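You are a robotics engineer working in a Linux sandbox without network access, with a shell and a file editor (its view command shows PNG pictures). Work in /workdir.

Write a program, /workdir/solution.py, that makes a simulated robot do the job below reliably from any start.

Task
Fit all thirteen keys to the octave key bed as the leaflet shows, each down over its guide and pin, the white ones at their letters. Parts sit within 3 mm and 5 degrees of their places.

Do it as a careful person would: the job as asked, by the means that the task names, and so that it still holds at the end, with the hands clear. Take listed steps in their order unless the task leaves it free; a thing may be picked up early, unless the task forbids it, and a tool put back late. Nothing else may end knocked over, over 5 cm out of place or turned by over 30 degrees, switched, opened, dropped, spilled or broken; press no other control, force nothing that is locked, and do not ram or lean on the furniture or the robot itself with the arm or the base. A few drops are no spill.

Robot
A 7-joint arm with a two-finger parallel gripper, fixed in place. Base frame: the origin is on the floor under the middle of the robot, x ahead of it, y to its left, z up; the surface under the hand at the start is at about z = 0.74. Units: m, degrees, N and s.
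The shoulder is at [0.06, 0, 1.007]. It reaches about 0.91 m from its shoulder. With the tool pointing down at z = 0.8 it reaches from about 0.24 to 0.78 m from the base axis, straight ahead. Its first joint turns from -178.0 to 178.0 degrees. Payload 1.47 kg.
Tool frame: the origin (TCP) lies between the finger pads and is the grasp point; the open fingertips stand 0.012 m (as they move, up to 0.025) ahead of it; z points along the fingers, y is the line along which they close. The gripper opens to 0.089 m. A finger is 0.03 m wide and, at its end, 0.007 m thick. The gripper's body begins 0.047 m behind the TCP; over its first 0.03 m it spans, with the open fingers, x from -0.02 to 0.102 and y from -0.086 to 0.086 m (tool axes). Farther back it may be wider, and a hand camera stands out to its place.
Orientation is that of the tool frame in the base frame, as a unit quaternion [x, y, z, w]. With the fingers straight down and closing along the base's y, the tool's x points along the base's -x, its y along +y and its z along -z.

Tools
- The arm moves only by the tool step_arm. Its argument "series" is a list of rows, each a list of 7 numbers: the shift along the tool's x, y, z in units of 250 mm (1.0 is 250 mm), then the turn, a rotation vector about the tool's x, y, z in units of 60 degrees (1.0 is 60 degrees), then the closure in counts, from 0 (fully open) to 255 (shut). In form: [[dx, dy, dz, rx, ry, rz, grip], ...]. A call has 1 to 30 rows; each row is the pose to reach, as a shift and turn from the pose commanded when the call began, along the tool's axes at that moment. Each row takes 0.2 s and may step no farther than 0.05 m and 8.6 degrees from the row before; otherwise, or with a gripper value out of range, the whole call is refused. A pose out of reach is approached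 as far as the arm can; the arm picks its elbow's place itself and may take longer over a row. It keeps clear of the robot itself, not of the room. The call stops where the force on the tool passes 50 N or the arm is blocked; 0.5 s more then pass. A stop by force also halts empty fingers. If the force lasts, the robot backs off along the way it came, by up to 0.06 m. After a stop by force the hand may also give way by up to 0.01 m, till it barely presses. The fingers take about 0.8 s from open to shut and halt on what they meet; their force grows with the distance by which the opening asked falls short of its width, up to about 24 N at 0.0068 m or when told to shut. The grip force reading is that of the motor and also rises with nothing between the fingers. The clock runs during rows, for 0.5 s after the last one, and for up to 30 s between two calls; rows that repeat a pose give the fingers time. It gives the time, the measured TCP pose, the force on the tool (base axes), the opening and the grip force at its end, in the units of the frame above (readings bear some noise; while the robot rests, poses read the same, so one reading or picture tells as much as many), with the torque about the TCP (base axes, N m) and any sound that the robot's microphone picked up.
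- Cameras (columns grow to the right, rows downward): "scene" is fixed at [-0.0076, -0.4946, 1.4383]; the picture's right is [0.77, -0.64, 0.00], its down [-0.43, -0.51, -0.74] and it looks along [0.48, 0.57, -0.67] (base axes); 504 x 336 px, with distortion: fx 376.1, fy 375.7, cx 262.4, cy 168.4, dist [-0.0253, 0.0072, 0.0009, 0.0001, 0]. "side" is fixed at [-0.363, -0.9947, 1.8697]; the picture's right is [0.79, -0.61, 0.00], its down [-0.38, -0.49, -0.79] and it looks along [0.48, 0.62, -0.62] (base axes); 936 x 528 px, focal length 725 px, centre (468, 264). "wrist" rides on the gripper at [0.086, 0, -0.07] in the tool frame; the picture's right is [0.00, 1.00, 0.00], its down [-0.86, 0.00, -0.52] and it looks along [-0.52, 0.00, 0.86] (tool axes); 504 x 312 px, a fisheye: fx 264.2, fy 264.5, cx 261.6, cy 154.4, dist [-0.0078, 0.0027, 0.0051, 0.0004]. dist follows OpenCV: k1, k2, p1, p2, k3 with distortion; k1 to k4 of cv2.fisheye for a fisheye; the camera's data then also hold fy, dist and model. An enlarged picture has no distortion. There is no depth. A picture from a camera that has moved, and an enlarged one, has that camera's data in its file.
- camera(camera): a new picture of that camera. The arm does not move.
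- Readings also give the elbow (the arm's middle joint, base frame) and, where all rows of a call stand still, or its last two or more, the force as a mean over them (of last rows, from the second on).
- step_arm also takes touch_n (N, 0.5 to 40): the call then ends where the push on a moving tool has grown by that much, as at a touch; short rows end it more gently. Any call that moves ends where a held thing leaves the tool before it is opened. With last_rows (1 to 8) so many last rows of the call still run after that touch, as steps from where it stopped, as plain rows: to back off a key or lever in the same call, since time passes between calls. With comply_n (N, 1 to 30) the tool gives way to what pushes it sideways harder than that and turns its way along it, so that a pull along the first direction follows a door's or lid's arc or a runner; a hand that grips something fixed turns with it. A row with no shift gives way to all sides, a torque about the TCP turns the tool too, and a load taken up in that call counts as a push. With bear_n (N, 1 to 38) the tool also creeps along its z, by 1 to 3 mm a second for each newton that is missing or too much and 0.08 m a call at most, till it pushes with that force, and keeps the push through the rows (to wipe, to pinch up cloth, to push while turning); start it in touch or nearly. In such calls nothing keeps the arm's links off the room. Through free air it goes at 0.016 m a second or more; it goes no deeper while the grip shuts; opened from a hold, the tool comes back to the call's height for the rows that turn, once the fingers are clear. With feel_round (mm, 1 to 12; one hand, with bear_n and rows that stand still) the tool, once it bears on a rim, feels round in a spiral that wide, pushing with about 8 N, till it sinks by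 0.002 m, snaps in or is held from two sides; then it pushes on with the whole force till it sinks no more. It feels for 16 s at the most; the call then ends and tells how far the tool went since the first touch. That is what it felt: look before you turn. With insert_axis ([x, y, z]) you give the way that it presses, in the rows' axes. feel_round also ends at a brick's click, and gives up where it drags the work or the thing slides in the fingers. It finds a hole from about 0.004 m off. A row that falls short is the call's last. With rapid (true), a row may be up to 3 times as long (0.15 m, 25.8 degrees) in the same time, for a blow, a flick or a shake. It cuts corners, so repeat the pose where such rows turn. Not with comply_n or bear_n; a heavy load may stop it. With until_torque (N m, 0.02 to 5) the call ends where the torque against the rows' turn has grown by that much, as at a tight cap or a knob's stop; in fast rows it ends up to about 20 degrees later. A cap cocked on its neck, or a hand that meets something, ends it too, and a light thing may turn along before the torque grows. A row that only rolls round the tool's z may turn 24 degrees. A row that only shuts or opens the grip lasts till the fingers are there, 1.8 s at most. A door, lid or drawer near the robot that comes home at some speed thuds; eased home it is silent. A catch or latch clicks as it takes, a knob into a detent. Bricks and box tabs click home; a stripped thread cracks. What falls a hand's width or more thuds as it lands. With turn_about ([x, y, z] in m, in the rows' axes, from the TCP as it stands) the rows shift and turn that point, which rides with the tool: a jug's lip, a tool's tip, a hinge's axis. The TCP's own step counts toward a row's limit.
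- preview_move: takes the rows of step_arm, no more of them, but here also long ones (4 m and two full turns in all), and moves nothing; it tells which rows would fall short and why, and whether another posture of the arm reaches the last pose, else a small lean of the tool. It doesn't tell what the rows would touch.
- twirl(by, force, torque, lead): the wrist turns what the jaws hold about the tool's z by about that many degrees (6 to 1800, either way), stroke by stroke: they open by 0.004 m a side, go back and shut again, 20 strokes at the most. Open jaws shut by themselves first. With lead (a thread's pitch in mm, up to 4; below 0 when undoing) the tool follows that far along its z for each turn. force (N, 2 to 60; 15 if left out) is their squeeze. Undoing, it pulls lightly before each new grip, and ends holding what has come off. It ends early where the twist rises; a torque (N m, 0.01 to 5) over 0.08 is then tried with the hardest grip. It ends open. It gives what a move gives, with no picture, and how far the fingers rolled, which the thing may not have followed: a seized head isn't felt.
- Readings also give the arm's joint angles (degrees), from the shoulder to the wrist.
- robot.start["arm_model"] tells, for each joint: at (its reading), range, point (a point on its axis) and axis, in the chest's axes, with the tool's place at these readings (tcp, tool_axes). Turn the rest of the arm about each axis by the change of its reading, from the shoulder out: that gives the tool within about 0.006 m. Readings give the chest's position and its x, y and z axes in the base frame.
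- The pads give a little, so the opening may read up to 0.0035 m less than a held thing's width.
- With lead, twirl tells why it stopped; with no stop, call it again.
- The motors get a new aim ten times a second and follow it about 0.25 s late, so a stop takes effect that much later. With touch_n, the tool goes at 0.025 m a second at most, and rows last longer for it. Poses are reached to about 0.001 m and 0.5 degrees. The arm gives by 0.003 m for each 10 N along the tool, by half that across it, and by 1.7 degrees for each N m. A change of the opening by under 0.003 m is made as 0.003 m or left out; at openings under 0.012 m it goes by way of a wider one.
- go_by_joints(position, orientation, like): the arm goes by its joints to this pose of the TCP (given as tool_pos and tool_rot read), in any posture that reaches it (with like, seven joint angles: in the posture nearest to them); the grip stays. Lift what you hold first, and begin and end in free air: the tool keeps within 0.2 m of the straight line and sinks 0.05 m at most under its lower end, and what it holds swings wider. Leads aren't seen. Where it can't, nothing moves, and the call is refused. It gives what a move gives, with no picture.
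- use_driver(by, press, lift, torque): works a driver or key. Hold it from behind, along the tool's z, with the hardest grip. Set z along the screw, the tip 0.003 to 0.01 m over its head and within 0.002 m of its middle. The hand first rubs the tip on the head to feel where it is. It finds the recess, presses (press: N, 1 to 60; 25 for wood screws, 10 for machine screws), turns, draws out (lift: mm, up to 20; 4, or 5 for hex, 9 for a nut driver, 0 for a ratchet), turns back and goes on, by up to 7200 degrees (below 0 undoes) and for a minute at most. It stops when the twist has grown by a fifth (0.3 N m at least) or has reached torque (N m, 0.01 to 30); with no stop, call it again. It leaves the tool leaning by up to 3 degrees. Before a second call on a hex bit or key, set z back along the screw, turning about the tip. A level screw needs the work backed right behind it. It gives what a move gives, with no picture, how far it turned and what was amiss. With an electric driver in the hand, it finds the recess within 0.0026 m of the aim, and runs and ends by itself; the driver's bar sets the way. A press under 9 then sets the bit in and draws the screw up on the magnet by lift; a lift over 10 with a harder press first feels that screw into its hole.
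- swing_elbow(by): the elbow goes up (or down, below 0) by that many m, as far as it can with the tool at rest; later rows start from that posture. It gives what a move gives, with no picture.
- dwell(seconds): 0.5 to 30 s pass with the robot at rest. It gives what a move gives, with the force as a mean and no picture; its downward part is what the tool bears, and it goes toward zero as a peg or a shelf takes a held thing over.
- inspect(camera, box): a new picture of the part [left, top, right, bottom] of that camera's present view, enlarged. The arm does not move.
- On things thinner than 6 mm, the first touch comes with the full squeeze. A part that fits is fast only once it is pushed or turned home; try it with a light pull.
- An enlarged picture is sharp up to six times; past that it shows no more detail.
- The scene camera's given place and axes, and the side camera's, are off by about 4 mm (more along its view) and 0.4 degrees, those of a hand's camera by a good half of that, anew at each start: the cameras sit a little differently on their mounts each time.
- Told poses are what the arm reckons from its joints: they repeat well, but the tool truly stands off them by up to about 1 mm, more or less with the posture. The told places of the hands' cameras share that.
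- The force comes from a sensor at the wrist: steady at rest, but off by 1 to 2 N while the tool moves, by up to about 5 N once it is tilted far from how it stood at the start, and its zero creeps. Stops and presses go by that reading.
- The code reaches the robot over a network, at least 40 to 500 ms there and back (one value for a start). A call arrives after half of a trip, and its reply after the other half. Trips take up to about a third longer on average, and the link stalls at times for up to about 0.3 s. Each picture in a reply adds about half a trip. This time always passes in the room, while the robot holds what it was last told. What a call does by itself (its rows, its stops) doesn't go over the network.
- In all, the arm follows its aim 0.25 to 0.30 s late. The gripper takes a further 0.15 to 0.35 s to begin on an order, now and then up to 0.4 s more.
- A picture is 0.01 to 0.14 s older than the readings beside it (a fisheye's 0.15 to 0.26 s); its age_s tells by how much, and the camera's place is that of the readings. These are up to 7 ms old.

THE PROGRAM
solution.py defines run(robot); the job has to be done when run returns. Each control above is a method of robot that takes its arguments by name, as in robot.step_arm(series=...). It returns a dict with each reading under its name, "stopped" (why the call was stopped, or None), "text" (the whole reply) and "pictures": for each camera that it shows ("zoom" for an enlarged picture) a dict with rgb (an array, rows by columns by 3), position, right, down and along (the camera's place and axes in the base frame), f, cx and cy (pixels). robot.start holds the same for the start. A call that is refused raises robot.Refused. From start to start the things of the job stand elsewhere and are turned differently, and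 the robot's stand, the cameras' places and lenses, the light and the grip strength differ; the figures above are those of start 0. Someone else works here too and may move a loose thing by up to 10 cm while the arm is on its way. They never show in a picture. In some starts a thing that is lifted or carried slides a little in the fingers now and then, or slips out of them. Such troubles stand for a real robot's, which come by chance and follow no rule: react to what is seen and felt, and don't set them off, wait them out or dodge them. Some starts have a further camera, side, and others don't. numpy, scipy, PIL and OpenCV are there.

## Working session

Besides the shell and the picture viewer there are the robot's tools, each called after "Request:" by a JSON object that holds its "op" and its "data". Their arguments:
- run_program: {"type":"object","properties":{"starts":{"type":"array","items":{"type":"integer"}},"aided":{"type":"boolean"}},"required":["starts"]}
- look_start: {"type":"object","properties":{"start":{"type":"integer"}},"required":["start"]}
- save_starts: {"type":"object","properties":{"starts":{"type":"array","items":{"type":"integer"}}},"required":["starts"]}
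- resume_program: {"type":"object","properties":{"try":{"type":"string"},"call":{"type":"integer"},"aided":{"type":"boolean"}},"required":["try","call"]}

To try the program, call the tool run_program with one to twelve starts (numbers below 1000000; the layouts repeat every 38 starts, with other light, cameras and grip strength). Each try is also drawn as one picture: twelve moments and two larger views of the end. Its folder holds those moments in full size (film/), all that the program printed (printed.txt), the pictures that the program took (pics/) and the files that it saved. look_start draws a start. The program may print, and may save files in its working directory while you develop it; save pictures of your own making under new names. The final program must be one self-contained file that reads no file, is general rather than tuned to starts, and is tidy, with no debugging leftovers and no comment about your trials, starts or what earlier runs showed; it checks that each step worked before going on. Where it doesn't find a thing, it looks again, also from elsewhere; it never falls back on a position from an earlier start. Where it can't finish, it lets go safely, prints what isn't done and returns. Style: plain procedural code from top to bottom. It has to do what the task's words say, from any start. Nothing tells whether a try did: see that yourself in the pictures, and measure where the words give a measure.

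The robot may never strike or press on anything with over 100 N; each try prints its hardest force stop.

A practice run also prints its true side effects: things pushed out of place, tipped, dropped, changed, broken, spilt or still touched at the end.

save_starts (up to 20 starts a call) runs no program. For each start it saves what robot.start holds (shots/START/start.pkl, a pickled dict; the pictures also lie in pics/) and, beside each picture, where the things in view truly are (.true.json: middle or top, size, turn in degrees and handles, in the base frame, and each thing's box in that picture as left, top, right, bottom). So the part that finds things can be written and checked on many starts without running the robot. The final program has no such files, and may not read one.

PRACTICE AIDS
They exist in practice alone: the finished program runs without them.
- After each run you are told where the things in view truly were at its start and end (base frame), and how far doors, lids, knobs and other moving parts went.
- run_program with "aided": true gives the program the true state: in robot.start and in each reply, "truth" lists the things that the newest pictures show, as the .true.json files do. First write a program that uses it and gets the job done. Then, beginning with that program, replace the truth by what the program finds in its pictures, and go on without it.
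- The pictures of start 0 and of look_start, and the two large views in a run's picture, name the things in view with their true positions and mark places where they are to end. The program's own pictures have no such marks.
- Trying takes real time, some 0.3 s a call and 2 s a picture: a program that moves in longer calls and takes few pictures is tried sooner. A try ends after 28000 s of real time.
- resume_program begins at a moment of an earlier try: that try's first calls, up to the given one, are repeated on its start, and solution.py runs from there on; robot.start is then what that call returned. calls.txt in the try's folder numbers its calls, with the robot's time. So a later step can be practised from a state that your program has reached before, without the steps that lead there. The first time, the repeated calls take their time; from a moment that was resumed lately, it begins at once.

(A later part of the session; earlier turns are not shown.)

```bash
cd /workdir && cat src/p1_models.py src/p2_vision.py
```

```text
"""Fit thirteen keys to the octave key bed, in the order of its leaflet.

Lengths are in mm and angles in degrees; poses are 4 x 4 matrices. Bed and key frames have
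x to the player's right, y from the front to the pins and z up from the underside.
"""
import functools
import itertools

import cv2
import numpy as np
from numpy.linalg import inv, norm
from scipy.optimize import least_squares
from scipy.spatial import ConvexHull
from scipy.spatial.transform import Rotation

# ---------------------------------------------------------------- measures

PITCH = 165 / 7
WHITE_X = [(i - 3.5) * PITCH for i in range(8)]
SHARP_X = [-73.07, -44.79, -3.37, 23.57, 50.51]
WHITE_NAMES = ["low C", "D", "E", "F", "G", "A", "B", "high C"]
SHARP_NAMES = ["C sharp", "D sharp", "F sharp", "G sharp", "A sharp"]
TAILS = [(-11.3, 2.7), (-7.3, 7.3), (-2.7, 11.3), (-11.3, 1.65),
         (-8.4, 5.0), (-5.0, 8.4), (-1.65, 11.3), (-11.3, 11.3)]
DOT_COLOURS = [(.78, .16, .16), (.93, .50, .16), (.93, .80, .20), (.18, .58, .25),
               (.13, .62, .64), (.16, .28, .75), (.46, .20, .64), (.78, .16, .16)]
KEY_HEIGHT, SHARP_HEIGHT = 19.6, 31.0
FELT_Z, GUIDE_Z, PIN_Z, PIN_Y = 19.8, 34.3, 44.5, 52.03
CARRY_Z = 88.0
LEAFLET_LEAN = 62.0

SHOULDER = np.array([60.0, 0.0, 1007.0])
ARM_SPAN, UPPER_ARM, WRIST_BACK, WRIST_SIDE = 649.0, 298.0, 246.8, 76.0
FULL_OPENING = 88.8

world = {}


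class Trouble(Exception):
    """A step that did not work."""


# ---------------------------------------------------------------- poses and solids

def shift(x=0.0, y=0.0, z=0.0):
    pose = np.eye(4)
    pose[:3, 3] = x, y, z
    return pose


def twist(six):
    pose = shift(*six[:3])
    pose[:3, :3] = Rotation.from_rotvec(six[3:], degrees=True).as_matrix()
    return pose


def untwist(pose):
    return np.r_[pose[:3, 3], Rotation.from_matrix(pose[:3, :3]).as_rotvec(degrees=True)]


def turn(axis, angle):
    first, second = {"x": (1, 2), "y": (2, 0), "z": (0, 1)}[axis]
    pose = np.eye(4)
    pose[first, first] = pose[second, second] = np.cos(np.radians(angle))
    pose[second, first] = np.sin(np.radians(angle))
    pose[first, second] = -pose[second, first]
    return pose


def apply(pose, points):
    return np.asarray(points, float) @ pose[:3, :3].T + pose[:3, 3]


def heading(vector):
    return np.degrees(np.arctan2(vector[1], vector[0]))


def wrap(angle):
    return (angle + 180) % 360 - 180


def on_table(x, y, yaw):
    return shift(x, y, world["table"]) @ turn("z", yaw)


def grid(*axes):
    return np.stack(np.meshgrid(*axes, indexing="ij"), -1).reshape(-1, len(axes)).astype(float)


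def spread(limit, step):
    count = int(round(limit / step))
    return np.arange(-count, count + 1) * step


def box(x0, x1, y0, y1, z0, z1):
    """A convex solid is six planes (a, b, c, d), with a x + b y + c z + d below 0 inside."""
    return np.array([[-1, 0, 0, x0], [1, 0, 0, -x1], [0, -1, 0, y0],
                     [0, 1, 0, -y1], [0, 0, -1, z0], [0, 0, 1, -z1]], float)


def plane(normal, point):
    normal = np.array(normal) / norm(normal)
    return np.r_[normal, -normal @ point]


def placed_at(pose, solids):
    return np.reshape(solids, (-1, 6, 4)) @ inv(pose)


def joined(groups):
    return np.concatenate([np.zeros((0, 6, 4))] + list(groups))


def gap(points, solids):
    """For each point, a lower bound of its distance from the solids."""
    if not len(solids):
        return np.full(len(points), 1e3)
    planes = solids.transpose(1, 0, 2).reshape(-1, 4)
    heights = planes[:, :3] @ points.T + planes[:, 3:]
    return heights.reshape(6, len(solids), -1).max(0).min(0)


def blocked(points, eye, solids, skin=0.2):
    """For each point, whether the line from it to the eye passes through a solid."""
    if not len(solids):
        return np.zeros(len(points), bool)
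    planes = solids.transpose(1, 0, 2).reshape(-1, 4)
    here = (planes[:, :3] @ points.T + planes[:, 3:] + skin).reshape(6, len(solids), -1)
    there = (planes[:, :3] @ eye + planes[:, 3] + skin).reshape(6, len(solids), 1)
    cross = here / (here - there + 1e-9)
    enter = np.where(here > 0, np.where(there > 0, 2.0, cross), 0.0).max(0)
    leave = np.where(there > 0, np.where(here > 0, -1.0, cross), 1.0).min(0)
    return (enter < leave).any(0)


def shell(x0, x1, y0, y1, z0, z1, step):
    """Points on the faces of a box."""
    limits = np.array([[x0, x1], [y0, y1], [z0, z1]], float)
    points = grid(*[np.linspace(a, b, int(np.ceil(abs(b - a) / step)) + 1) for a, b in limits])
    return points[(np.isclose(points, limits[:, 0]) | np.isclose(points, limits[:, 1])).any(1)]


# ---------------------------------------------------------------- models of the things

def segment(start, end):
    """Edge samples are rows of a point and the edge's direction there."""
    start, end = np.array(start, float), np.array(end, float)
    length = norm(end - start)
    if length < 2:
        return np.zeros((0, 6))
    count = int(np.ceil(1.6 * np.sqrt(length)))
    margin = min(0.3, 1.6 / length)
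    points = start + np.linspace(margin, 1 - margin, count)[:, None] * (end - start)
    return np.c_[points, np.tile((end - start) / length, (count, 1))]


def outline(corners, z):
    return np.vstack([segment((*a, z), (*b, z)) for a, b in zip(corners, corners[1:] + corners[:1])])


def rectangle(x0, x1, y0, y1, z):
    return outline([(x0, y0), (x1, y0), (x1, y1), (x0, y1)], z)


def ring(x, y, z, radius, count):
    angles = np.arange(count) * 2 * np.pi / count
    cos, sin = np.cos(angles), np.sin(angles)
    return np.c_[x + radius * cos, y + radius * sin, z + 0 * cos, -sin, cos, 0 * cos]


def white_model(index):
    left, right = TAILS[index]
    top, hole = KEY_HEIGHT, ((left + right) / 2, 66.05)
    corners = [(-11.3, -75), (11.3, -75), (11.3, -27), (right, -27),
               (right, 75), (left, 75), (left, -27), (-11.3, -27)]
    posts = [(-11.3, -75), (11.3, -75), (left, 75), (right, 75)]
    posts += [(x, -27) for x, tail in ((-11.3, left), (11.3, right)) if x != tail]
    edges = [outline(corners, 0), outline(corners, top), ring(0, -62.1, top, 6.95, 20),
             ring(*hole, top, 2.45, 10), ring(*hole, 0, 2.45, 10), rectangle(-9.3, 9.3, -73, -29, 0)]
    edges += [segment((*p, 0), (*p, top)) for p in posts]
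    return {"name": WHITE_NAMES[index], "white": index, "edges": np.vstack(edges), "outer_only": None,
            "solids": np.array([box(-11.3, 11.3, -75, -27, 0, top), box(left, right, -30, 75, 0, top)]),
            "skin": np.vstack([shell(-11.3, 11.3, -75, -27, 0, top, 12), shell(left, right, -27, 75, 0, top, 12)]),
            "corners": grid((-11.3, 11.3), (-75, 75), (0, top)), "core": grid(hole[:1], range(-55, 70, 10), (top / 2,)),
            "rails": grid(sorted({-11.3, left, right, 11.3}), (0, top)), "rim": ring(*hole, top, 2.45, 40),
            "hole": np.r_[hole, 0], "pocket": np.array([0, -67.7, 0]), "half_length": 75.0}


def sharp_model():
    low, top = KEY_HEIGHT, SHARP_HEIGHT
    inner = [ring(0, 41.4, low, 2.78, 14), ring(0, 41.4, 0, 2.78, 14),
             rectangle(-5.55, 5.55, 33.1, 50.25, low), rectangle(-4.4, 4.4, -45.3, 32.9, top)]
    outer = [rectangle(-5.7, 5.7, -50.35, 50.35, 0), segment((-5.7, -50.35, low), (5.7, -50.35, low))]
    for side in (-1, 1):
        x = 5.7 * side
        outer += [segment((x, -50.4, low), (x, 33, low))[::2], segment((x, 33, low), (4.5 * side, 33, top))[::2],
                  segment((x, -50.35, 0), (x, -50.35, low))[::2], segment((x, 50.35, 0), (x, 50.35, low))[::2],
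                  segment((x, -50.35, low), (4.5 * side, -45.3, top))[::2]]
    inner, outer = np.vstack(inner), np.vstack(outer)
    crown = box(0, 0, 0, 33, low - 0.6, top)
    crown[:3] = (plane((-11.4, 0, 1.15), (-5.75, 0, low)), plane((11.4, 0, 1.15), (5.75, 0, low)),
                 plane((0, -11.4, 5.1), (0, -50.4, low)))
    return {"name": "sharp", "white": None, "edges": np.vstack([inner, outer]),
            "outer_only": np.r_[np.zeros(len(inner), bool), np.ones(len(outer), bool)],
            "solids": np.array([box(-5.75, 5.75, -50.4, 50.4, 0, low), crown]),
            "skin": shell(-5.75, 5.75, -50.4, 50.4, 0, top, 12),
            "corners": grid((-5.75, 5.75), (-50.4, 50.4), (0, top)), "core": grid((0,), spread(30, 10), (8, 22)),
            "rails": np.vstack([grid((-5.7, 5.7), (0, low)), grid((-4.4, 4.4), (top,))]),
            "rim": ring(0, 41.4, low, 2.78, 40),
            "hole": np.array([0, 41.4, 0]), "pocket": np.array([0, -43.2, 0]), "half_length": 50.4}


def bed_model():
    edges = [rectangle(-94.8, 94.8, 68.5, 110, 42)]
    solids = [box(-109.6, 109.6, -111.5, 110, 0, FELT_Z), box(-96.5, 96.5, -111.5, -91.4, 0, 24),
              box(-94.8, 94.8, 68.5, 110, 0, 42)]
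    edges += [segment((-94, y, 24), (94, y, 24)) for y in (-111.5, -91.4)]
    for x0, x1 in ((-109.6, -96.6), (96.6, 109.6)):
        edges.append(rectangle(x0, x1, -112.2, 110.3, 28.4))
        solids.append(box(x0, x1, -112.2, 110.3, 0, 28.4))
    for x in WHITE_X:
        edges += [ring(x - 5.03, -101.75, 24.05, 4.08, 12),
                  rectangle(x - 8.3, x + 8.3, -85.75, -77.6, GUIDE_Z)[::2]]
        solids.append(box(x - 8.3, x + 8.3, -85.75, -77.6, 0, GUIDE_Z))
    for x in SHARP_X:
        edges.append(rectangle(x - 2.85, x + 2.85, -36.6, -28.6, GUIDE_Z)[::2])
        solids.append(box(x - 2.85, x + 2.85, -36.6, -28.6, 0, GUIDE_Z))
    edges += [ring(29.93 + 6 * i, 77.16 + 6 * j, 42.05, 1.55, 4) for i in range(0, 10, 3) for j in range(0, 5, 2)]
    return {"edges": np.vstack(edges), "outer_only": None, "solids": np.array(solids),
            "pins": box(-89, 85, PIN_Y - 2, PIN_Y + 2, 0, PIN_Z),
            "corners": grid((-110, 110), (-112, 112), (20, 42))}


def leaflet_model():
    """The leaflet's frame lies in the middle of its foot line, with y towards its back."""
    board = turn("x", LEAFLET_LEAN)
    edges = np.vstack([rectangle(-210, 210, 3, 300, 0), rectangle(107, 196, 18, 112, 0),
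                       segment((-203, 142, 0), (203, 142, 0))]
                      + [segment((u, 10, 0), (u, 270, 0)) for u in (-101.5, 0, 101.5)])
    wedge = box(-210, 210, 0, 195, 0, 266)
    wedge[2] = plane(board[:3, 2], (0, 0, 0))
    cells = grid((-146, -47, 53, 152), (66, 198), (0,))
    dark = grid((-22, 22), (-14, 14), (0,))
    light = np.array([(-42, 26, 0), (42, -24, 0), (-5, 43, 0), (28, 36, 0), (-28, -36, 0), (10, -44, 0)])
    return {"edges": np.c_[apply(board, edges[:, :3]), edges[:, 3:] @ board[:3, :3].T],
            "outer_only": None, "solids": wedge[None],
            "spots": apply(board, (cells[:, None] + np.vstack([dark, light])).reshape(-1, 3))}


def in_frame_of(frame, model):
    """The same key, described in a frame that is turned against its own."""
    edges = np.c_[model["edges"][:, :3] @ frame[:3, :3], model["edges"][:, 3:] @ frame[:3, :3]]
    return model | {"edges": edges, "solids": placed_at(inv(frame), model["solids"])}


WHITES = [white_model(i) for i in range(8)]
SHARP, BED, LEAFLET = sharp_model(), bed_model(), leaflet_model()
SEATS = [{"name": name, "model": SHARP, "pose": shift(x, PIN_Y - SHARP["hole"][1], FELT_Z)}
         for name, x in zip(SHARP_NAMES, SHARP_X)]
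SEATS += [{"name": model["name"], "model": model, "pose": shift(x, PIN_Y - model["hole"][1], FELT_Z)}
          for model, x in zip(WHITES, WHITE_X)]


UPRIGHT, ON_END = 0, 1
RESTS = [np.eye(4), turn("x", 90), turn("y", -90), turn("y", 180), turn("y", 90)]


def resting(model, rest):
    """A key's pose on a level plane through the origin: upright, on its head end, or with another face up."""
    return shift(z=-apply(RESTS[rest], model["corners"])[:, 2].min()) @ RESTS[rest]


def is_upright(pose):
    return pose[2, 2] > 0.997 and abs(pose[2, 3] - world["table"]) < 4


def tip_depth(opening):
    """How far the fingertips stand ahead of the TCP."""
    return float(np.interp(opening, (0, 12, 23, 30, 37, 54, 72, 89), (24.5, 25.2, 25.3, 25.1, 24.5, 22.2, 18.2, 12.3)))


def finger_boxes(opening):
    tip, inner = tip_depth(opening), opening / 2
    half = [(-16, 16, inner, inner + 7, tip - 12, tip), (-16, 16, inner, inner + 13, tip - 38, tip - 11),
            (-14, 14, inner, inner + 20, tip - 54, tip - 36), (-8, 8, inner, inner + 36, tip - 64, tip - 46),
            (-8, 8, inner, inner + 49 - opening / 13, tip - 92, tip - 58)]
    return half + [(x0, x1, -y1, -y0, z0, z1) for x0, x1, y0, y1, z0, z1 in half]


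BODY_POINTS = np.vstack([shell(*limits, 18) for limits in (
    (-27, 27, -52, 52, -90, -42), (-37, 37, -52, 52, -180, -90), (-58, -33, -18, 18, -124, -82),
    (76, 110, -17, 17, -100, -64), (36, 84, -12, 12, -130, -92), (-38, 38, -38, 38, -290, -180))])


@functools.lru_cache(maxsize=None)
def hand_points_at(opening):
    fingers = [shell(*limits, 5 if limits[5] > -5 else 12) for limits in finger_boxes(opening)]
    return np.vstack(fingers + [BODY_POINTS])


def hand_points(opening):
    return hand_points_at(round(2 * opening) / 2)


def on_known_table(points, margin=0.0):
    """Whether the points lie among the places where things have been seen on the table."""
    ground = np.array(world["ground"] + list(apply(world["bed"], BED["corners"])[:, :2]))
    sides = ConvexHull(ground).equations
    return (points[:, :2] @ sides[:, :2].T + sides[:, 2]).max(1) < margin


def things(without=None, thin=False):
    """The solids on the table, but for one thing; with thin, the row of pins counts as one."""
    groups = [placed_at(key["pose"], key["model"]["solids"]) for key in world["loose"] if key is not without]
    if world["bed"] is not None:
        groups += [placed_at(world["bed"] @ seat["pose"], seat["model"]["solids"])
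                   for seat in world["fitted"] if seat is not without]
        if without is not BED:
            groups.append(placed_at(world["bed"], BED["solids"]))
        if thin:
            groups.append(placed_at(world["bed"], BED["pins"]))
    if world["leaflet"] is not None and without is not LEAFLET:
        groups.append(placed_at(world["leaflet"], LEAFLET["solids"]))
    return joined(groups)


# ---------------------------------------------------------------- pictures

def told_pose(picture):
    left, _, right = np.linalg.svd(np.array([picture["right"], picture["down"], picture["along"]]).T)
    pose = shift(*np.array(picture["position"]) * 1000)
    pose[:3, :3] = left @ right
    return pose


def make_view(picture, on_hand=True):
    """A picture with its camera's pose and the parts of the hand that stand in its way."""
    view = {"lens": picture, "rgb": np.asarray(picture["rgb"], np.float32), "told": told_pose(picture)}
    view["camera"], view["hand"], view["held"], view["slopes"] = view["told"], joined([]), joined([]), {}
    view["log"] = np.log(view["rgb"] + 15)
    view["smooth"] = np.sqrt(cv2.GaussianBlur(view["rgb"], (0, 0), 0.6) + 25)
    if on_hand:
        view["camera"] = view["told"] @ world["eye"]
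        view["tool"] = view["told"] @ inv(world["mount"])
        view["hand"] = finger_solids(view["tool"], opening_now())
< truncated lines 346-612 >
...rial, _ = search(view, LEAFLET, trial, twists, step, joined([]))
            trial, support, count = refine(view, LEAFLET, trial, (5, 5, 0.5, 0.1, 0.1, 1), joined([]))
            log("leaflet fit", panel, support, count, untwist(inv(pose) @ trial))  #DBG
            votes += (support - 0.4) * count
            if support > 0.5 and count > 90:
                fitted = trial
        fits.append((votes, fitted))
    return max(fits, key=lambda fit: fit[0])[1]


def find_wall(views):
    """The wall along the table's left side, where the wood's warm colour ends, as a solid, or None."""
    frame = table_frame()
    along, offsets = np.arange(-150, 260, 8), np.arange(100, 640, 2)
    best = (0.0, None)
    for angle in spread(21, 0.75):
        line = frame @ turn("z", angle)
        points = apply(line, grid(offsets, along, (0,))[:, [1, 0, 2]])
        total, count = np.zeros(len(offsets)), np.zeros(len(offsets))
        for view in views:
            spots = pixels(view, points).reshape(len(offsets), len(along), 2)
            colour, seen = sample(view["log"], spots), in_frame(view["lens"], spots)
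            warmth = cv2.blur(colour[..., 0] - colour[..., 2], (1, 3))
            drop = np.minimum(rolled(warmth, -2, 0), rolled(warmth, -12, 0)) - np.maximum(
                rolled(warmth, 2, 0), rolled(warmth, 25, 0))
            seen &= rolled(seen, -12, 0) & rolled(seen, 25, 0)
            total += (np.tanh(drop / 0.4) * seen).sum(1)
            count += seen.sum(1)
        score = (total / np.maximum(count, len(along)))[12:-25]
        if score.max() > best[0]:
            best = score.max(), line @ shift(0, offsets[12 + np.argmax(score)])
    log("wall score", best[0])  #DBG
    return placed_at(best[1], box(-2000, 2000, 0, 500, -800, 2000)) if best[0] > 0.2 else None


# ---------------------------------------------------------------- finding keys

def bar_guesses(view):
    """Long light and dark bars on the table: (is light, x, y, heading of the bar)."""
    camera = view["camera"]
    height = camera[2, 3] - world["table"]
    lens = view["lens"]
    ray = camera[:3, :3] @ ((lens["rgb"].shape[1] / 2 - lens["cx"]) / lens["f"],
                            (lens["rgb"].shape[0] / 2 - lens["cy"]) / lens["f"], 1)
    centre = camera[:3, 3] - ray * height / min(ray[2], -0.3)
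    image, valid, points = top_view(view, centre, min(0.95 * height, 420), 18, 2)
    found = []
    for light, channel, third in ((True, image[..., 2], 21), (False, -image[..., 0], 13)):
        channel = np.where(valid, channel, np.median(channel[valid])).astype(np.float32)
        scores = []
        for angle in range(0, 180, 4):
            strip = cv2.blur(rotated(channel, -angle), (3, third))
            flanks = [np.min([rolled(strip, 0, s * k) for k in (7, 9, 11)], 0) for s in (-1, 1)]
            ridge = strip - np.maximum(*flanks)
            parts = [rolled(ridge, k * third, 0) for k in (-1, 0, 1)]
            ends = strip - np.maximum(rolled(strip, 2 * third + 6, 0), rolled(strip, -2 * third - 6, 0))
            scores.append(rotated(np.min(parts, 0) + 0.2 * np.mean(parts, 0) + 0.2 * np.clip(ends, -1, 1), angle))
        score, angles = np.max(scores, 0) * valid, np.argmax(scores, 0) * 4
        for _ in range(14):
            at = np.unravel_index(np.argmax(score), score.shape)
            if score[at] < 0.22:
                break
            found.append((light, *points[at][:2], angles[at]))
            local = apply(inv(on_table(*points[at][:2], angles[at])), points)
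            score[(abs(local[..., 0]) < 3.2 * third) & (abs(local[..., 1]) < 15)] = 0
    return found


def dot_colour(view, pose):
    """The colour of a white key's dot, relative to the white beside it."""
    dot = colours(view, apply(pose, grid((-3, 0, 3), (-65, -62, -59), (KEY_HEIGHT,))))
    white = colours(view, apply(pose, grid((-8.3, 8.3), (-71.5, -69.5, -54, -52), (KEY_HEIGHT,))))
    return np.median(dot, 0) / np.maximum(np.median(white, 0), 1)


def dot_misfits(view, pose):
    colour = dot_colour(view, pose)
    units = np.array(DOT_COLOURS) / norm(DOT_COLOURS, axis=1, keepdims=True)
    return norm(units - colour / (norm(colour) + 1e-9), axis=1)


def looks_right(view, model, pose):
    """Whether the colours at a fitted key are those of that key."""
    if model is SHARP:
        inside = colours(view, apply(pose, grid((0,), spread(36, 6), (15,))))
        around = colours(view, apply(pose, np.vstack([grid((-24, 24), spread(36, 9), (15,)),
                                                      grid((0,), (-70, 70), (15,))])))
        (red, _, blue), (wood_red, _, wood_blue) = np.median(inside, 0) + 5, np.median(around, 0) + 5
        return red < 0.85 * wood_red or (red < 1.25 * wood_red and red / blue < 0.8 * wood_red / wood_blue)
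    misfits, head = dot_misfits(view, pose), apply(pose, grid((-6, 6), (-68, -56), (KEY_HEIGHT,)))
    hidden = blocked(head, view["camera"][:3, 3], view["hand"]) | ~in_frame(view["lens"], pixels(view, head))
    return hidden.any() or misfits[model["white"]] < min(misfits.min() + 1e-6, 0.25)


def hole_seen(view, model, pose):
    """The share of the rim of the key's pin hole that the picture bears out; a half where it is hidden."""
    rim = model | {"edges": model["rim"], "outer_only": None}
    _, support, count = refine(view, rim, pose, (0.3, 0.5, 0.01, 0.01, 0.01, 0.01), joined([]), (1.5, 1.25))
    return support if count else 0.5


def fit_key(view, model, pose, within, solids, both_ends=True):
    """Fit a key that stands on the table near that pose: (pose, score)."""
    if within > 4:
        pose, _ = search(view, model, pose, level_twists(min(within, 9), within, 5, 1.8, 60), 1.8, solids)
    pose, _ = search(view, model, pose, level_twists(2.4, 2.4, 1.8, 0.6, 60), 0.6, solids)
    pose, support, count = refine(view, model, pose, ON_TABLE, solids, (2, 1.5, 1.25))
    ends = apply(pose, [(0, s * model["half_length"], 15) for s in (-1, 1)])
    whole = in_frame(view["lens"], pixels(view, ends)).all() and not blocked(
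        ends, view["camera"][:3, 3], view["hand"]).any()
    return pose, support * (whole or not both_ends) * looks_right(view, model, pose)


def lies_free(model, pose, solids, give):
    skin, core = apply(pose, model["skin"]), apply(pose, model["core"])
    return min(gap(skin, solids).min(), gap(core, solids).min() - 4, skin[:, 2].min() - world["table"]) > -give


def keys_in(view):
    """The keys that stand upright on the table in this picture, and the bars that are no such keys."""
    fixed = joined([placed_at(world[name], model["solids"])
                    for name, model in (("bed", BED), ("leaflet", LEAFLET)) if world[name] is not None])
    found, odd = [], []
    for light, x, y, angle in bar_guesses(view):
        middle = np.array([[x, y, world["table"] + 18]])
        if gap(middle, fixed)[0] < 2 or blocked(middle, view["camera"][:3, 3], fixed)[0]:
            continue
        fits = []
        for yaw in (angle - 90, angle + 90):
            pose, models = on_table(x, y, yaw), [SHARP]
            if light:
                rough = [search(view, WHITES[i], pose @ shift(-WHITES[i]["hole"][0]),
                                level_twists(4, 16, 4, 2, 60), 2, fixed) for i in (0, 1, 2, 7)]
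                pose = max(rough, key=lambda fit: fit[1])[0]
                misfits = dot_misfits(view, pose)
                models = [model for model, misfit in zip(WHITES, misfits) if misfit < min(misfits.min() + 0.04, 0.3)]
            fits += [(model, *fit_key(view, model, pose, 5 if light else 14, fixed)) for model in models]
        log("bar", light, x, y, angle, [(f[0]["name"], round(f[2], 2)) for f in fits], level=2)  #DBG
        model, pose, score = max(fits, key=lambda fit: fit[2], default=(None, None, 0))
        if score > 0.6 and lies_free(model, pose, fixed, 1.5):
            found.append({"model": model, "pose": pose, "score": score})
        else:
            odd.append((light, middle[0]))
    return found, odd


# ---------------------------------------------------------------- finding a key that has fallen

def faces_hit(eye, rays, solids):
    """For each ray from the eye, the number of the face of the solids that it meets first, or -1."""
    planes = solids.transpose(1, 0, 2)
    rates = planes[..., :3] @ rays.T + 1e-12
    depths = -(planes[..., :3] @ eye + planes[..., 3])[..., None] / rates
    entries = np.where(rates < 0, depths, 0.0)
    hits = np.where(entries.max(0) < np.where(rates > 0, depths, np.inf).min(0), entries.max(0), np.inf)
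    first = hits.argmin(0), np.arange(len(rays))
    return np.where(np.isfinite(hits[first]), 6 * first[0] + entries.argmax(0)[first], -1)


def straight_edges(view, solids):
    """The long edges in an enlarged picture that no known thing explains, each as the rays to its two ends."""
    lens, ends = view["lens"], np.zeros((0, 2, 2))
    for channel in (0, 2):
        image = np.uint8(np.clip(88 * (view["log"][..., channel] - 2.7), 0, 255))
        lines = cv2.createLineSegmentDetector(cv2.LSD_REFINE_STD, 0.6, 0.7, 1.5).detect(image)[0]
        if lines is not None:
            ends = np.concatenate([ends, lines.reshape(-1, 2, 2)])
    ends = ends[norm(ends[:, 0] - ends[:, 1], axis=1) > lens["f"] / 17]
    flat = (ends - (lens["cx"], lens["cy"])) / lens["f"]
    rays = np.concatenate([flat, np.ones((len(flat), 2, 1))], -1) @ view["camera"][:3, :3].T
    normals = np.cross(rays[:, :1], rays[:, 1:])
    middles = rays[:, :1] + np.linspace(0.1, 0.9, 7)[:, None] * (rays[:, 1:] - rays[:, :1])
    sides = [faces_hit(view["camera"][:3, 3], (middles + aside * normals / norm(normals, axis=-1, keepdims=True))
                       .reshape(-1, 3), joined([solids, view["hand"]])) for aside in (-0.005, 0.005)]
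    return rays[(sides[0] != sides[1]).reshape(-1, 7).mean(1) < 0.7]


def cut_rays(view, rays, other_view, other_rays):
    """Where the rays of each edge meet the plane through each edge of another picture, and that plane's normal."""
    eye, normals = view["camera"][:3, 3], np.cross(other_rays[:, 0], other_rays[:, 1])
    normals /= norm(normals, axis=1, keepdims=True)
    depth = (normals @ (other_view["camera"][:3, 3] - eye))[:, None] / (
        np.einsum("aek,bk->abe", rays, normals) + 1e-9)
    return eye + depth[..., None] * rays[:, None], normals


def lines_in_the_air(views, solids):
    """Straight edges that the pictures agree on and that belong to no known thing, the plainest first."""
    edges = [(view, straight_edges(view, solids)) for view in views]
    lines = [view["camera"][:3, 3] + rays * (world["table"] + height - view["camera"][2, 3]) / rays[..., 2:]
             for view, rays in edges for height in (12, 20, 31)]
    for first, second in itertools.combinations(edges, 2):
        (ends, normals), (other_ends, other_normals) = cut_rays(*first, *second), cut_rays(*second, *first)
        way = ends[:, :, 1] - ends[:, :, 0]
        shares = np.einsum("abek,abk->abe", other_ends.swapaxes(0, 1) - ends[:, :, :1], way) / (
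            (way * way).sum(-1, keepdims=True) + 1e-9)
        ends = ends[:, :, :1] + np.clip(np.sort(shares), 0, 1)[..., None] * way[:, :, None]
        lines.append(ends[abs(other_normals @ normals.T) < 0.975])
    lines = np.concatenate([np.zeros((0, 2, 3))] + lines)
    lengths, heights = norm(lines[:, 1] - lines[:, 0], axis=1), lines[..., 2] - world["table"]
    lines = lines[(lengths > 18) & (lengths < 155) & (heights.min(1) > 0) & (heights.mean(1) > 6) & (heights.max(1) < 160)]
    if not len(lines):
        return []
    points = lines[:, :1] + np.linspace(0.05, 0.95, 12)[:, None] * (lines[:, 1:] - lines[:, :1])
    gaps = gap(points.reshape(-1, 3), solids).reshape(len(lines), -1)
    strengths = []
    for view in views:
        spots = pixels(view, points)
        normal = (spots[:, -1:] - spots[:, :1])[..., ::-1] * (-1, 1)
        strengths.append(edge_strength(view, spots, normal / (norm(normal, axis=-1, keepdims=True) + 1e-9), 1.0).mean(1))
    scores = np.sort(strengths, 0)[:-1].mean(0) ** 2 * norm(lines[:, 1] - lines[:, 0], axis=1) ** 0.5
    scores *= (gaps.min(1) > -1.5) & (np.median(gaps, 1) > 1.5)
    chosen = []
    while scores.max() > 0.15 and len(chosen) < 8:
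        start, end = lines[np.argmax(scores)]
        chosen.append((start, end))
        log("line", scores.max(), start, end, level=3)  #DBG
        scores[norm(np.cross(lines - start, (end - start) / norm(end - start)), axis=-1).max(1) < 4] = 0
    return chosen


def poses_along(views, model, start, end, solids):
    """Scored poses of a key, at every roll and either way round, that have one of their long edges on this line."""
    way = end - start
    line = (shift(*(start + end) / 2) @ turn("z", heading(way) - 90)
            @ turn("x", np.degrees(np.arcsin(way[2] / norm(way)))))
    middle = model["corners"].mean(0)
    twists = np.array([(-x, y, middle[2] - z, 0, 0, 0) for x, z in model["rails"] for y in spread(12, 2)])
    for flip, roll, along in itertools.product((0, 180), range(0, 360, 15),
                                               spread(model["half_length"] - norm(way) / 2, 24)):
        pose = line @ turn("z", flip) @ turn("y", roll) @ shift(*(0, along, 0) - middle)
        pose, score = search(views, model, pose, twists, 1.5, joined([]))
        if lies_free(model, pose, solids, 6):
            yield score, pose


def find_fallen(views, model, hunches=()):
    """The best fit of a key that may lie in any way and on anything: (score, pose)."""
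    solids, middle = things(), shift(*model["corners"].mean(0))
    guesses, fits = list(hunches), []
    for start, end in lines_in_the_air(views, solids):
        scored = sorted(poses_along(views, model, start, end, solids), key=lambda guess: -guess[0])
        guesses += [pose for _, pose in scored[:4]]

    def settle(pose):
        for twists in (grid(spread(2, 1), spread(8, 1), spread(2, 1), (0,), spread(9, 3), (0,)),
                       grid(spread(2, 1), (0,), spread(2, 1), spread(3, 1), (0,), spread(3, 1))):
            pose, _ = search(views, model, pose, twists, 1.0, solids)
        pose, _, _ = refine(views, model, pose, (4, 4, 4, 3, 8, 3), solids, (6, 5, 4, 3))
        each = [refine(view, model, pose, (0.7, 0.7, 0.7, 0.2, 0.2, 0.2), solids)[1:] for view in views]
        support = sum(share * count for share, count in each) / max(sum(count for _, count in each), 55 * len(views))
        fits.append((support * lies_free(model, pose, solids, 4), pose))

    for pose in guesses:
        settle(pose)
    if fits:
        best = max(fits, key=lambda fit: fit[0])[1]
        for flip, roll in itertools.product((0, 180), (0, 90, 180, 270)):
            settle(best @ middle @ turn("z", flip) @ turn("y", roll) @ inv(middle))
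    log("fallen", len(guesses), sorted([round(fit[0], 2) for fit in fits])[::-1][:12], "turned", [round(fit[0], 2) for fit in fits[-8:]])  #DBG
    return max(fits, key=lambda fit: fit[0], default=(0.0, None))
```

```bash
cd /workdir && sed -n 1,300p src/p2_vision.py
```

```text
# ---------------------------------------------------------------- pictures

def told_pose(picture):
    left, _, right = np.linalg.svd(np.array([picture["right"], picture["down"], picture["along"]]).T)
    pose = shift(*np.array(picture["position"]) * 1000)
    pose[:3, :3] = left @ right
    return pose


def make_view(picture, on_hand=True):
    """A picture with its camera's pose and the parts of the hand that stand in its way."""
    view = {"lens": picture, "rgb": np.asarray(picture["rgb"], np.float32), "told": told_pose(picture)}
    view["camera"], view["hand"], view["held"], view["slopes"] = view["told"], joined([]), joined([]), {}
    view["log"] = np.log(view["rgb"] + 15)
    view["smooth"] = np.sqrt(cv2.GaussianBlur(view["rgb"], (0, 0), 0.6) + 25)
    if on_hand:
        view["camera"] = view["told"] @ world["eye"]
        view["tool"] = view["told"] @ inv(world["mount"])
        view["hand"] = finger_solids(view["tool"], opening_now())
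        if world["held"]:
            view["held"] = placed_at(view["tool"] @ world["held"]["pose"], world["held"]["model"]["solids"])
    return view


def finger_solids(tool, opening):
    return placed_at(tool, [box(*limits) - [0, 0, 0, 1.2] for limits in finger_boxes(opening)])


def opening_now():
    return world["reading"]["opening"] * 1000


def project(lens, points):
    """Pixels of points given in the camera's frame."""
    x, y, z = points[..., 0], points[..., 1], points[..., 2]
    k = lens.get("dist")
    if lens.get("model") == "fisheye":
        off = np.hypot(x, y) + 1e-9
        angle = np.arctan2(off, z)
        square = angle * angle
        scale = angle * (1 + square * (k[0] + square * (k[1] + square * (k[2] + square * k[3])))) / off
        x, y = x * scale, y * scale
    else:
        x, y = x / np.maximum(z, 1), y / np.maximum(z, 1)
        if k is not None:
            square = np.minimum(x * x + y * y, 2)
            scale = 1 + square * (k[0] + square * (k[1] + square * k[4]))
            x, y = (x * scale + 2 * k[2] * x * y + k[3] * (square + 2 * x * x),
                    y * scale + 2 * k[3] * x * y + k[2] * (square + 2 * y * y))
    return np.stack([lens["f"] * x + lens["cx"], lens.get("fy", lens["f"]) * y + lens["cy"]], -1)


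def pixels(view, points):
    return project(view["lens"], apply(inv(view["camera"]), points))


def in_frame(lens, spots, margin=3):
    rows, columns = np.shape(lens["rgb"])[:2]
    return ((spots > margin) & (spots < (columns - 1 - margin, rows - 1 - margin))).all(-1)


def sample(image, spots, how=cv2.INTER_LINEAR):
    """The image's values at a 2-d array of pixels."""
    spots = spots.astype(np.float32)
    return np.concatenate([cv2.remap(image, part[..., 0], part[..., 1], how, borderMode=cv2.BORDER_REPLICATE)
                           for part in np.array_split(spots, len(spots) // 30000 + 1)])


def colours(view, points):
    return sample(view["rgb"], pixels(view, points)[None])[0]


def top_view(view, centre, half, height, step):
    """The picture laid flat on a level plane: (log colours, where they are valid, the points)."""
    offsets = spread(half, step)
    points = grid(centre[0] + offsets, centre[1] + offsets, (world["table"] + height,))
    spots = pixels(view, points).reshape(len(offsets), len(offsets), 2)
    points = points.reshape(len(offsets), len(offsets), 3)
    coarse = points[::4, ::4]
    hidden = blocked(coarse.reshape(-1, 3), view["camera"][:3, 3], view["hand"], -1).reshape(coarse.shape[:2])
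    hidden = hidden.repeat(4, 0).repeat(4, 1)[:len(offsets), :len(offsets)]
    return sample(view["log"], spots), in_frame(view["lens"], spots, 1) & ~hidden, points


# ---------------------------------------------------------------- fitting a model to edges

def seen_edges(view, model, pose, solids):
    """The model's visible edge samples: points, pixels, unit normals, and pixels per twist of the pose."""
    to_camera = inv(view["camera"]) @ pose
    eye = inv(to_camera)[:3, 3]
    points, along = model["edges"][:, :3], model["edges"][:, 3:]
    keep = in_frame(view["lens"], project(view["lens"], apply(to_camera, points)))
    keep &= ~blocked(points, eye, model["solids"])
    if model["outer_only"] is not None:
        sight = points - eye
        aside = np.cross(sight, along)
        aside *= 0.2 / norm(aside, axis=1, keepdims=True)
        sides = [blocked(points + sight + sign * aside, eye, model["solids"], 0) for sign in (-1, 1)]
        keep &= ~model["outer_only"] | (sides[0] != sides[1])
    keep[keep] = ~blocked(apply(pose, points[keep]), view["camera"][:3, 3], joined([solids, view["hand"]]))
    points, along = points[keep], along[keep]
    spots = project(view["lens"], apply(to_camera, points))
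    per_mm = np.stack([project(view["lens"], apply(to_camera, points + 0.01 * axis)) - spots
                       for axis in np.eye(3)], -1) / 0.01
    tangent = (per_mm @ along[:, :, None])[..., 0]
    normal = tangent[:, ::-1] * (-1, 1) / (norm(tangent, axis=1, keepdims=True) + 1e-9)
    per_degree = np.radians(np.cross(points[:, None], per_mm))
    return points, spots, normal, np.concatenate([per_mm, per_degree], -1)


def pixels_per_mm(motion):
    return np.median(norm(motion[:, :, :3], axis=(1, 2))) / np.sqrt(2)


def slopes(view, blur):
    """The colour structure tensor of the picture, scaled so that a step reads as its height squared."""
    if blur not in view["slopes"]:
        image = cv2.GaussianBlur(view["log"], (0, 0), blur) * (blur + 0.5) * 2.5 / 8
        dx, dy = cv2.Sobel(image, -1, 1, 0), cv2.Sobel(image, -1, 0, 1)
        view["slopes"][blur] = np.stack([(dx * dx).mean(-1), (dx * dy).mean(-1), (dy * dy).mean(-1)], -1)
    return view["slopes"][blur]


def edge_strength(view, spots, normal, blur):
    """From 0 to 1, how plainly the picture has an edge with that normal at each of a 2-d array of pixels."""
    xx, xy, yy = np.moveaxis(sample(slopes(view, blur), spots), -1, 0)
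    nx, ny = np.moveaxis(normal.astype(np.float32), -1, 0)
    across = np.maximum(xx * nx * nx + 2 * xy * nx * ny + yy * ny * ny, 0)
    strength = np.maximum(np.sqrt(across) - np.sqrt(np.maximum(xx + yy - across, 0)), 0)
    return strength / (strength + 0.3)


def as_list(views):
    return views if isinstance(views, list) else [views]


def search(views, model, pose, twists, step, solids):
    """Of the poses pose @ twist, spaced about step mm, the one with most edges under it, and its score."""
    total, count = np.zeros(len(twists)), 0
    for view in as_list(views):
        _, spots, normal, motion = seen_edges(view, model, pose, solids)
        if len(spots) >= 20:
            moved = spots + (twists @ motion.reshape(-1, 6).T).reshape(len(twists), -1, 2)
            blur = max(0.75, round(2 * pixels_per_mm(motion) * step) / 4)
            total, count = total + edge_strength(view, moved, normal, blur).sum(1), count + len(spots)
    best = int(np.argmax(total))
    return (pose @ twist(twists[best]), total[best] / count) if count else (pose, 0.0)


def nearest_edges(view, spots, normal, reach):
    """For each sample, how many pixels along its normal the picture's edge lies, and a weight for it."""
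    steps = spread(reach + 1, 0.25)
    profile = sample(view["smooth"], spots[:, None] + steps[:, None] * normal[:, None], cv2.INTER_CUBIC)
    slope, steps = norm(profile[:, 4:] - profile[:, :-4], axis=-1), steps[2:-2]
    before, here, after = slope[:, :-2], slope[:, 1:-1], slope[:, 2:]
    peaks = here * (here >= before) * (here > after) * np.exp(-0.5 * (steps[1:-1] / reach) ** 2)
    at = np.arange(len(spots)), np.argmax(peaks, 1)
    offset = steps[1:-1][at[1]] + 0.125 * np.clip(
        (before[at] - after[at]) / (before[at] - 2 * here[at] + after[at] - 1e-9), -1, 1)
    return offset, np.clip((here[at] - 0.15) / 0.6, 0, 1) * (peaks[at] > 0)


def edge_misses(view, model, pose, solids, reach):
    """Rows of how far each visible sample lies from an edge, its weight, and its shift per twist of the pose."""
    _, spots, normal, motion = seen_edges(view, model, pose, solids)
    if len(spots) < 20:
        return np.zeros((0, 8))
    unit = max(1.0, 0.38 * pixels_per_mm(motion))
    offset, weight = nearest_edges(view, spots, normal, reach * unit)
    return np.c_[offset / unit, weight, (normal[:, None] @ motion)[:, 0] / unit]


def refine(views, model, pose, freedom, solids, reaches=(3, 2, 1.5, 1.25)):
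    """Draw the pose onto the pictures' edges; freedom is how far each part of its twist may be off.

    Returns the pose, the share of visible samples that lie on an edge, and their number.
    """
    start, stiffness = pose, 1 / np.array(freedom, float) ** 2
    for reach in reaches:
        rows = np.vstack([edge_misses(view, model, pose, solids, reach) for view in as_list(views)])
        if not len(rows):
            return pose, 0.0, 0
        offset, weight, rates = rows[:, 0], rows[:, 1], rows[:, 2:]
        gone, change = untwist(inv(start) @ pose), np.zeros(6)
        for _ in range(4):
            trust = weight / (1 + ((offset - rates @ change) / (0.3 * reach)) ** 2) / 0.6 ** 2
            change = np.linalg.solve(rates.T @ (rates * trust[:, None]) + np.diag(stiffness),
                                     rates.T @ (trust * offset) - stiffness * gone)
        pose = pose @ twist(change)
    support = np.mean((abs(offset - rates @ change) < 0.75) & (weight > 0.15))
    return pose, float(support), len(rows)


def level_twists(across, along, angle, step, radius):
    """Twists in a thing's own x-y plane; one turn step moves a point at that radius by one step."""
    flat = grid(spread(across, step), spread(along, step), spread(angle, np.degrees(step / radius)))
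    return np.c_[flat[:, :2], np.zeros((len(flat), 3)), flat[:, 2]]


ON_TABLE = (10, 10, 0.5, 0.1, 0.1, 5)


# ---------------------------------------------------------------- finding the bed, the leaflet and the wall

def rotated(image, angle):
    middle = (len(image) - 1) / 2
    matrix = cv2.getRotationMatrix2D((middle, middle), float(angle), 1)
    return cv2.warpAffine(image, matrix, image.shape[::-1], borderMode=cv2.BORDER_REPLICATE)


def rolled(image, rows, columns):
    return np.roll(image, (-rows, -columns), (0, 1))


def felt_place(view):
    """The middle of the largest patch of red felt in the picture, or None."""
    image, valid, points = top_view(view, (350, 100), 900, FELT_Z, 4)
    redness = image[..., 0] - image[..., 1] - np.maximum(image[..., 1] - image[..., 2], 0)
    red = cv2.morphologyEx(np.uint8(valid & (redness > 0.42)), cv2.MORPH_OPEN, np.ones((5, 5)))
    count, labels, stats, _ = cv2.connectedComponentsWithStats(red)
    patches = [(stats[i, cv2.CC_STAT_AREA] * 16, points[labels == i].mean(0)) for i in range(1, count)]
    patches = [(area, middle) for area, middle in patches
               if 5000 < area < 45000 and 150 < norm(middle[:2] - SHOULDER[:2]) < 760]
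    return max(patches, key=lambda patch: patch[0])[1] if patches else None


def find_bed(view, near, within):
    """The bed's pose, at any turn and within that distance of a point, or None."""
    steps = level_twists(within, within, 0, 4, 110)
    guesses = [search(view, BED, on_table(*near[:2], angle), steps, 4, joined([])) for angle in range(0, 360, 3)]
    best = max(guesses, key=lambda guess: guess[1])[0]
    fits = [fit_bed(view, best @ turn("z", quarter), 8) for quarter in (0, 90, 180, 270)]
    pose, support = max(fits, key=lambda fit: fit[1])
    log("find bed", [round(f[1], 2) for f in fits])  #DBG
    return pose if support > 0.6 else None


def fit_bed(view, pose, within):
    solids = joined([view["held"]] + [placed_at(pose @ seat["pose"], seat["model"]["solids"])
                                      for seat in world["fitted"]])
    if within > 3:
        pose, _ = search(view, BED, pose, level_twists(within, within, 3, 1.6, 110), 1.6, solids)
    pose, _ = search(view, BED, pose, level_twists(2, 2, 0.8, 0.5, 110), 0.5, solids)
    freedom = (5, 5, world["doubt"], 0.12, 0.12, 2)
    reaches = (4, 3, 2, 1.5, 1.25) if world["doubt"] > 1 else (2, 1.5, 1.25)
    pose, support, count = refine(view, BED, pose, freedom, solids, reaches)
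    return pose, support * (count > 80)


def table_frame():
    """A frame at the bed whose x points across the table, away from the robot."""
    bed = world["bed"]
    yaw = heading(bed[:, 0])
    return on_table(*bed[:2, 3], yaw + 90 * round((heading(bed[:3, 3] - SHOULDER) - yaw) / 90))


def find_leaflet(views):
    """The leaflet's pose, from its two rows of four dark pictures on white, or None."""
    frame = table_frame()
    places = grid(np.arange(110, 420, 10), spread(260, 10), (0,))
    best = (0.0, None)
    for angle in spread(33, 3):
        spots = apply(turn("z", angle - 90), LEAFLET["spots"])
        total, count = np.zeros((len(places), 8)), np.zeros((len(places), 8))
        for view in views:
            at = pixels(view, apply(frame, places[:, None] + spots))
            light = sample(cv2.GaussianBlur(view["log"][..., 1:].mean(-1), (0, 0), 1.2), at).reshape(-1, 8, 10)
            seen = in_frame(view["lens"], at).reshape(-1, 8, 10).all(-1)
            contrast = np.sort(light[..., 4:], -1)[..., 1] - light[..., :4].mean(-1)
            total += seen * np.clip(contrast, -0.3, 0.3)
            count += seen
        score = (total / np.maximum(count, 1)).sum(1)
        if score.max() > best[0]:
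            best = score.max(), frame @ shift(*places[np.argmax(score)]) @ turn("z", angle - 90)
    score, pose = best
    log("leaflet score", score)  #DBG
    if score < 0.8:
        return None
    fits = []
    for panel in (-1, 0, 1):
        fitted, votes = pose @ shift(100 * panel), 0.0
        for view in views:
            trial = fitted
            for within, angle, step in ((20, 6, 4), (6, 2, 1.5)):
                twists = level_twists(within, within, angle, step, 200)
                trial, _ = search(view, LEAFLET, trial, twists, step, joined([]))
            trial, support, count = refine(view, LEAFLET, trial, (5, 5, 0.5, 0.1, 0.1, 1), joined([]))
            log("leaflet fit", panel, support, count, untwist(inv(pose) @ trial))  #DBG
            votes += (support - 0.4) * count
            if support > 0.5 and count > 90:
                fitted = trial
        fits.append((votes, fitted))
    return max(fits, key=lambda fit: fit[0])[1]


def find_wall(views):
    """The wall along the table's left side, where the wood's warm colour ends, as a solid, or None."""
    frame = table_frame()
    along, offsets = np.arange(-150, 260, 8), np.arange(100, 640, 2)
    best = (0.0, None)
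```

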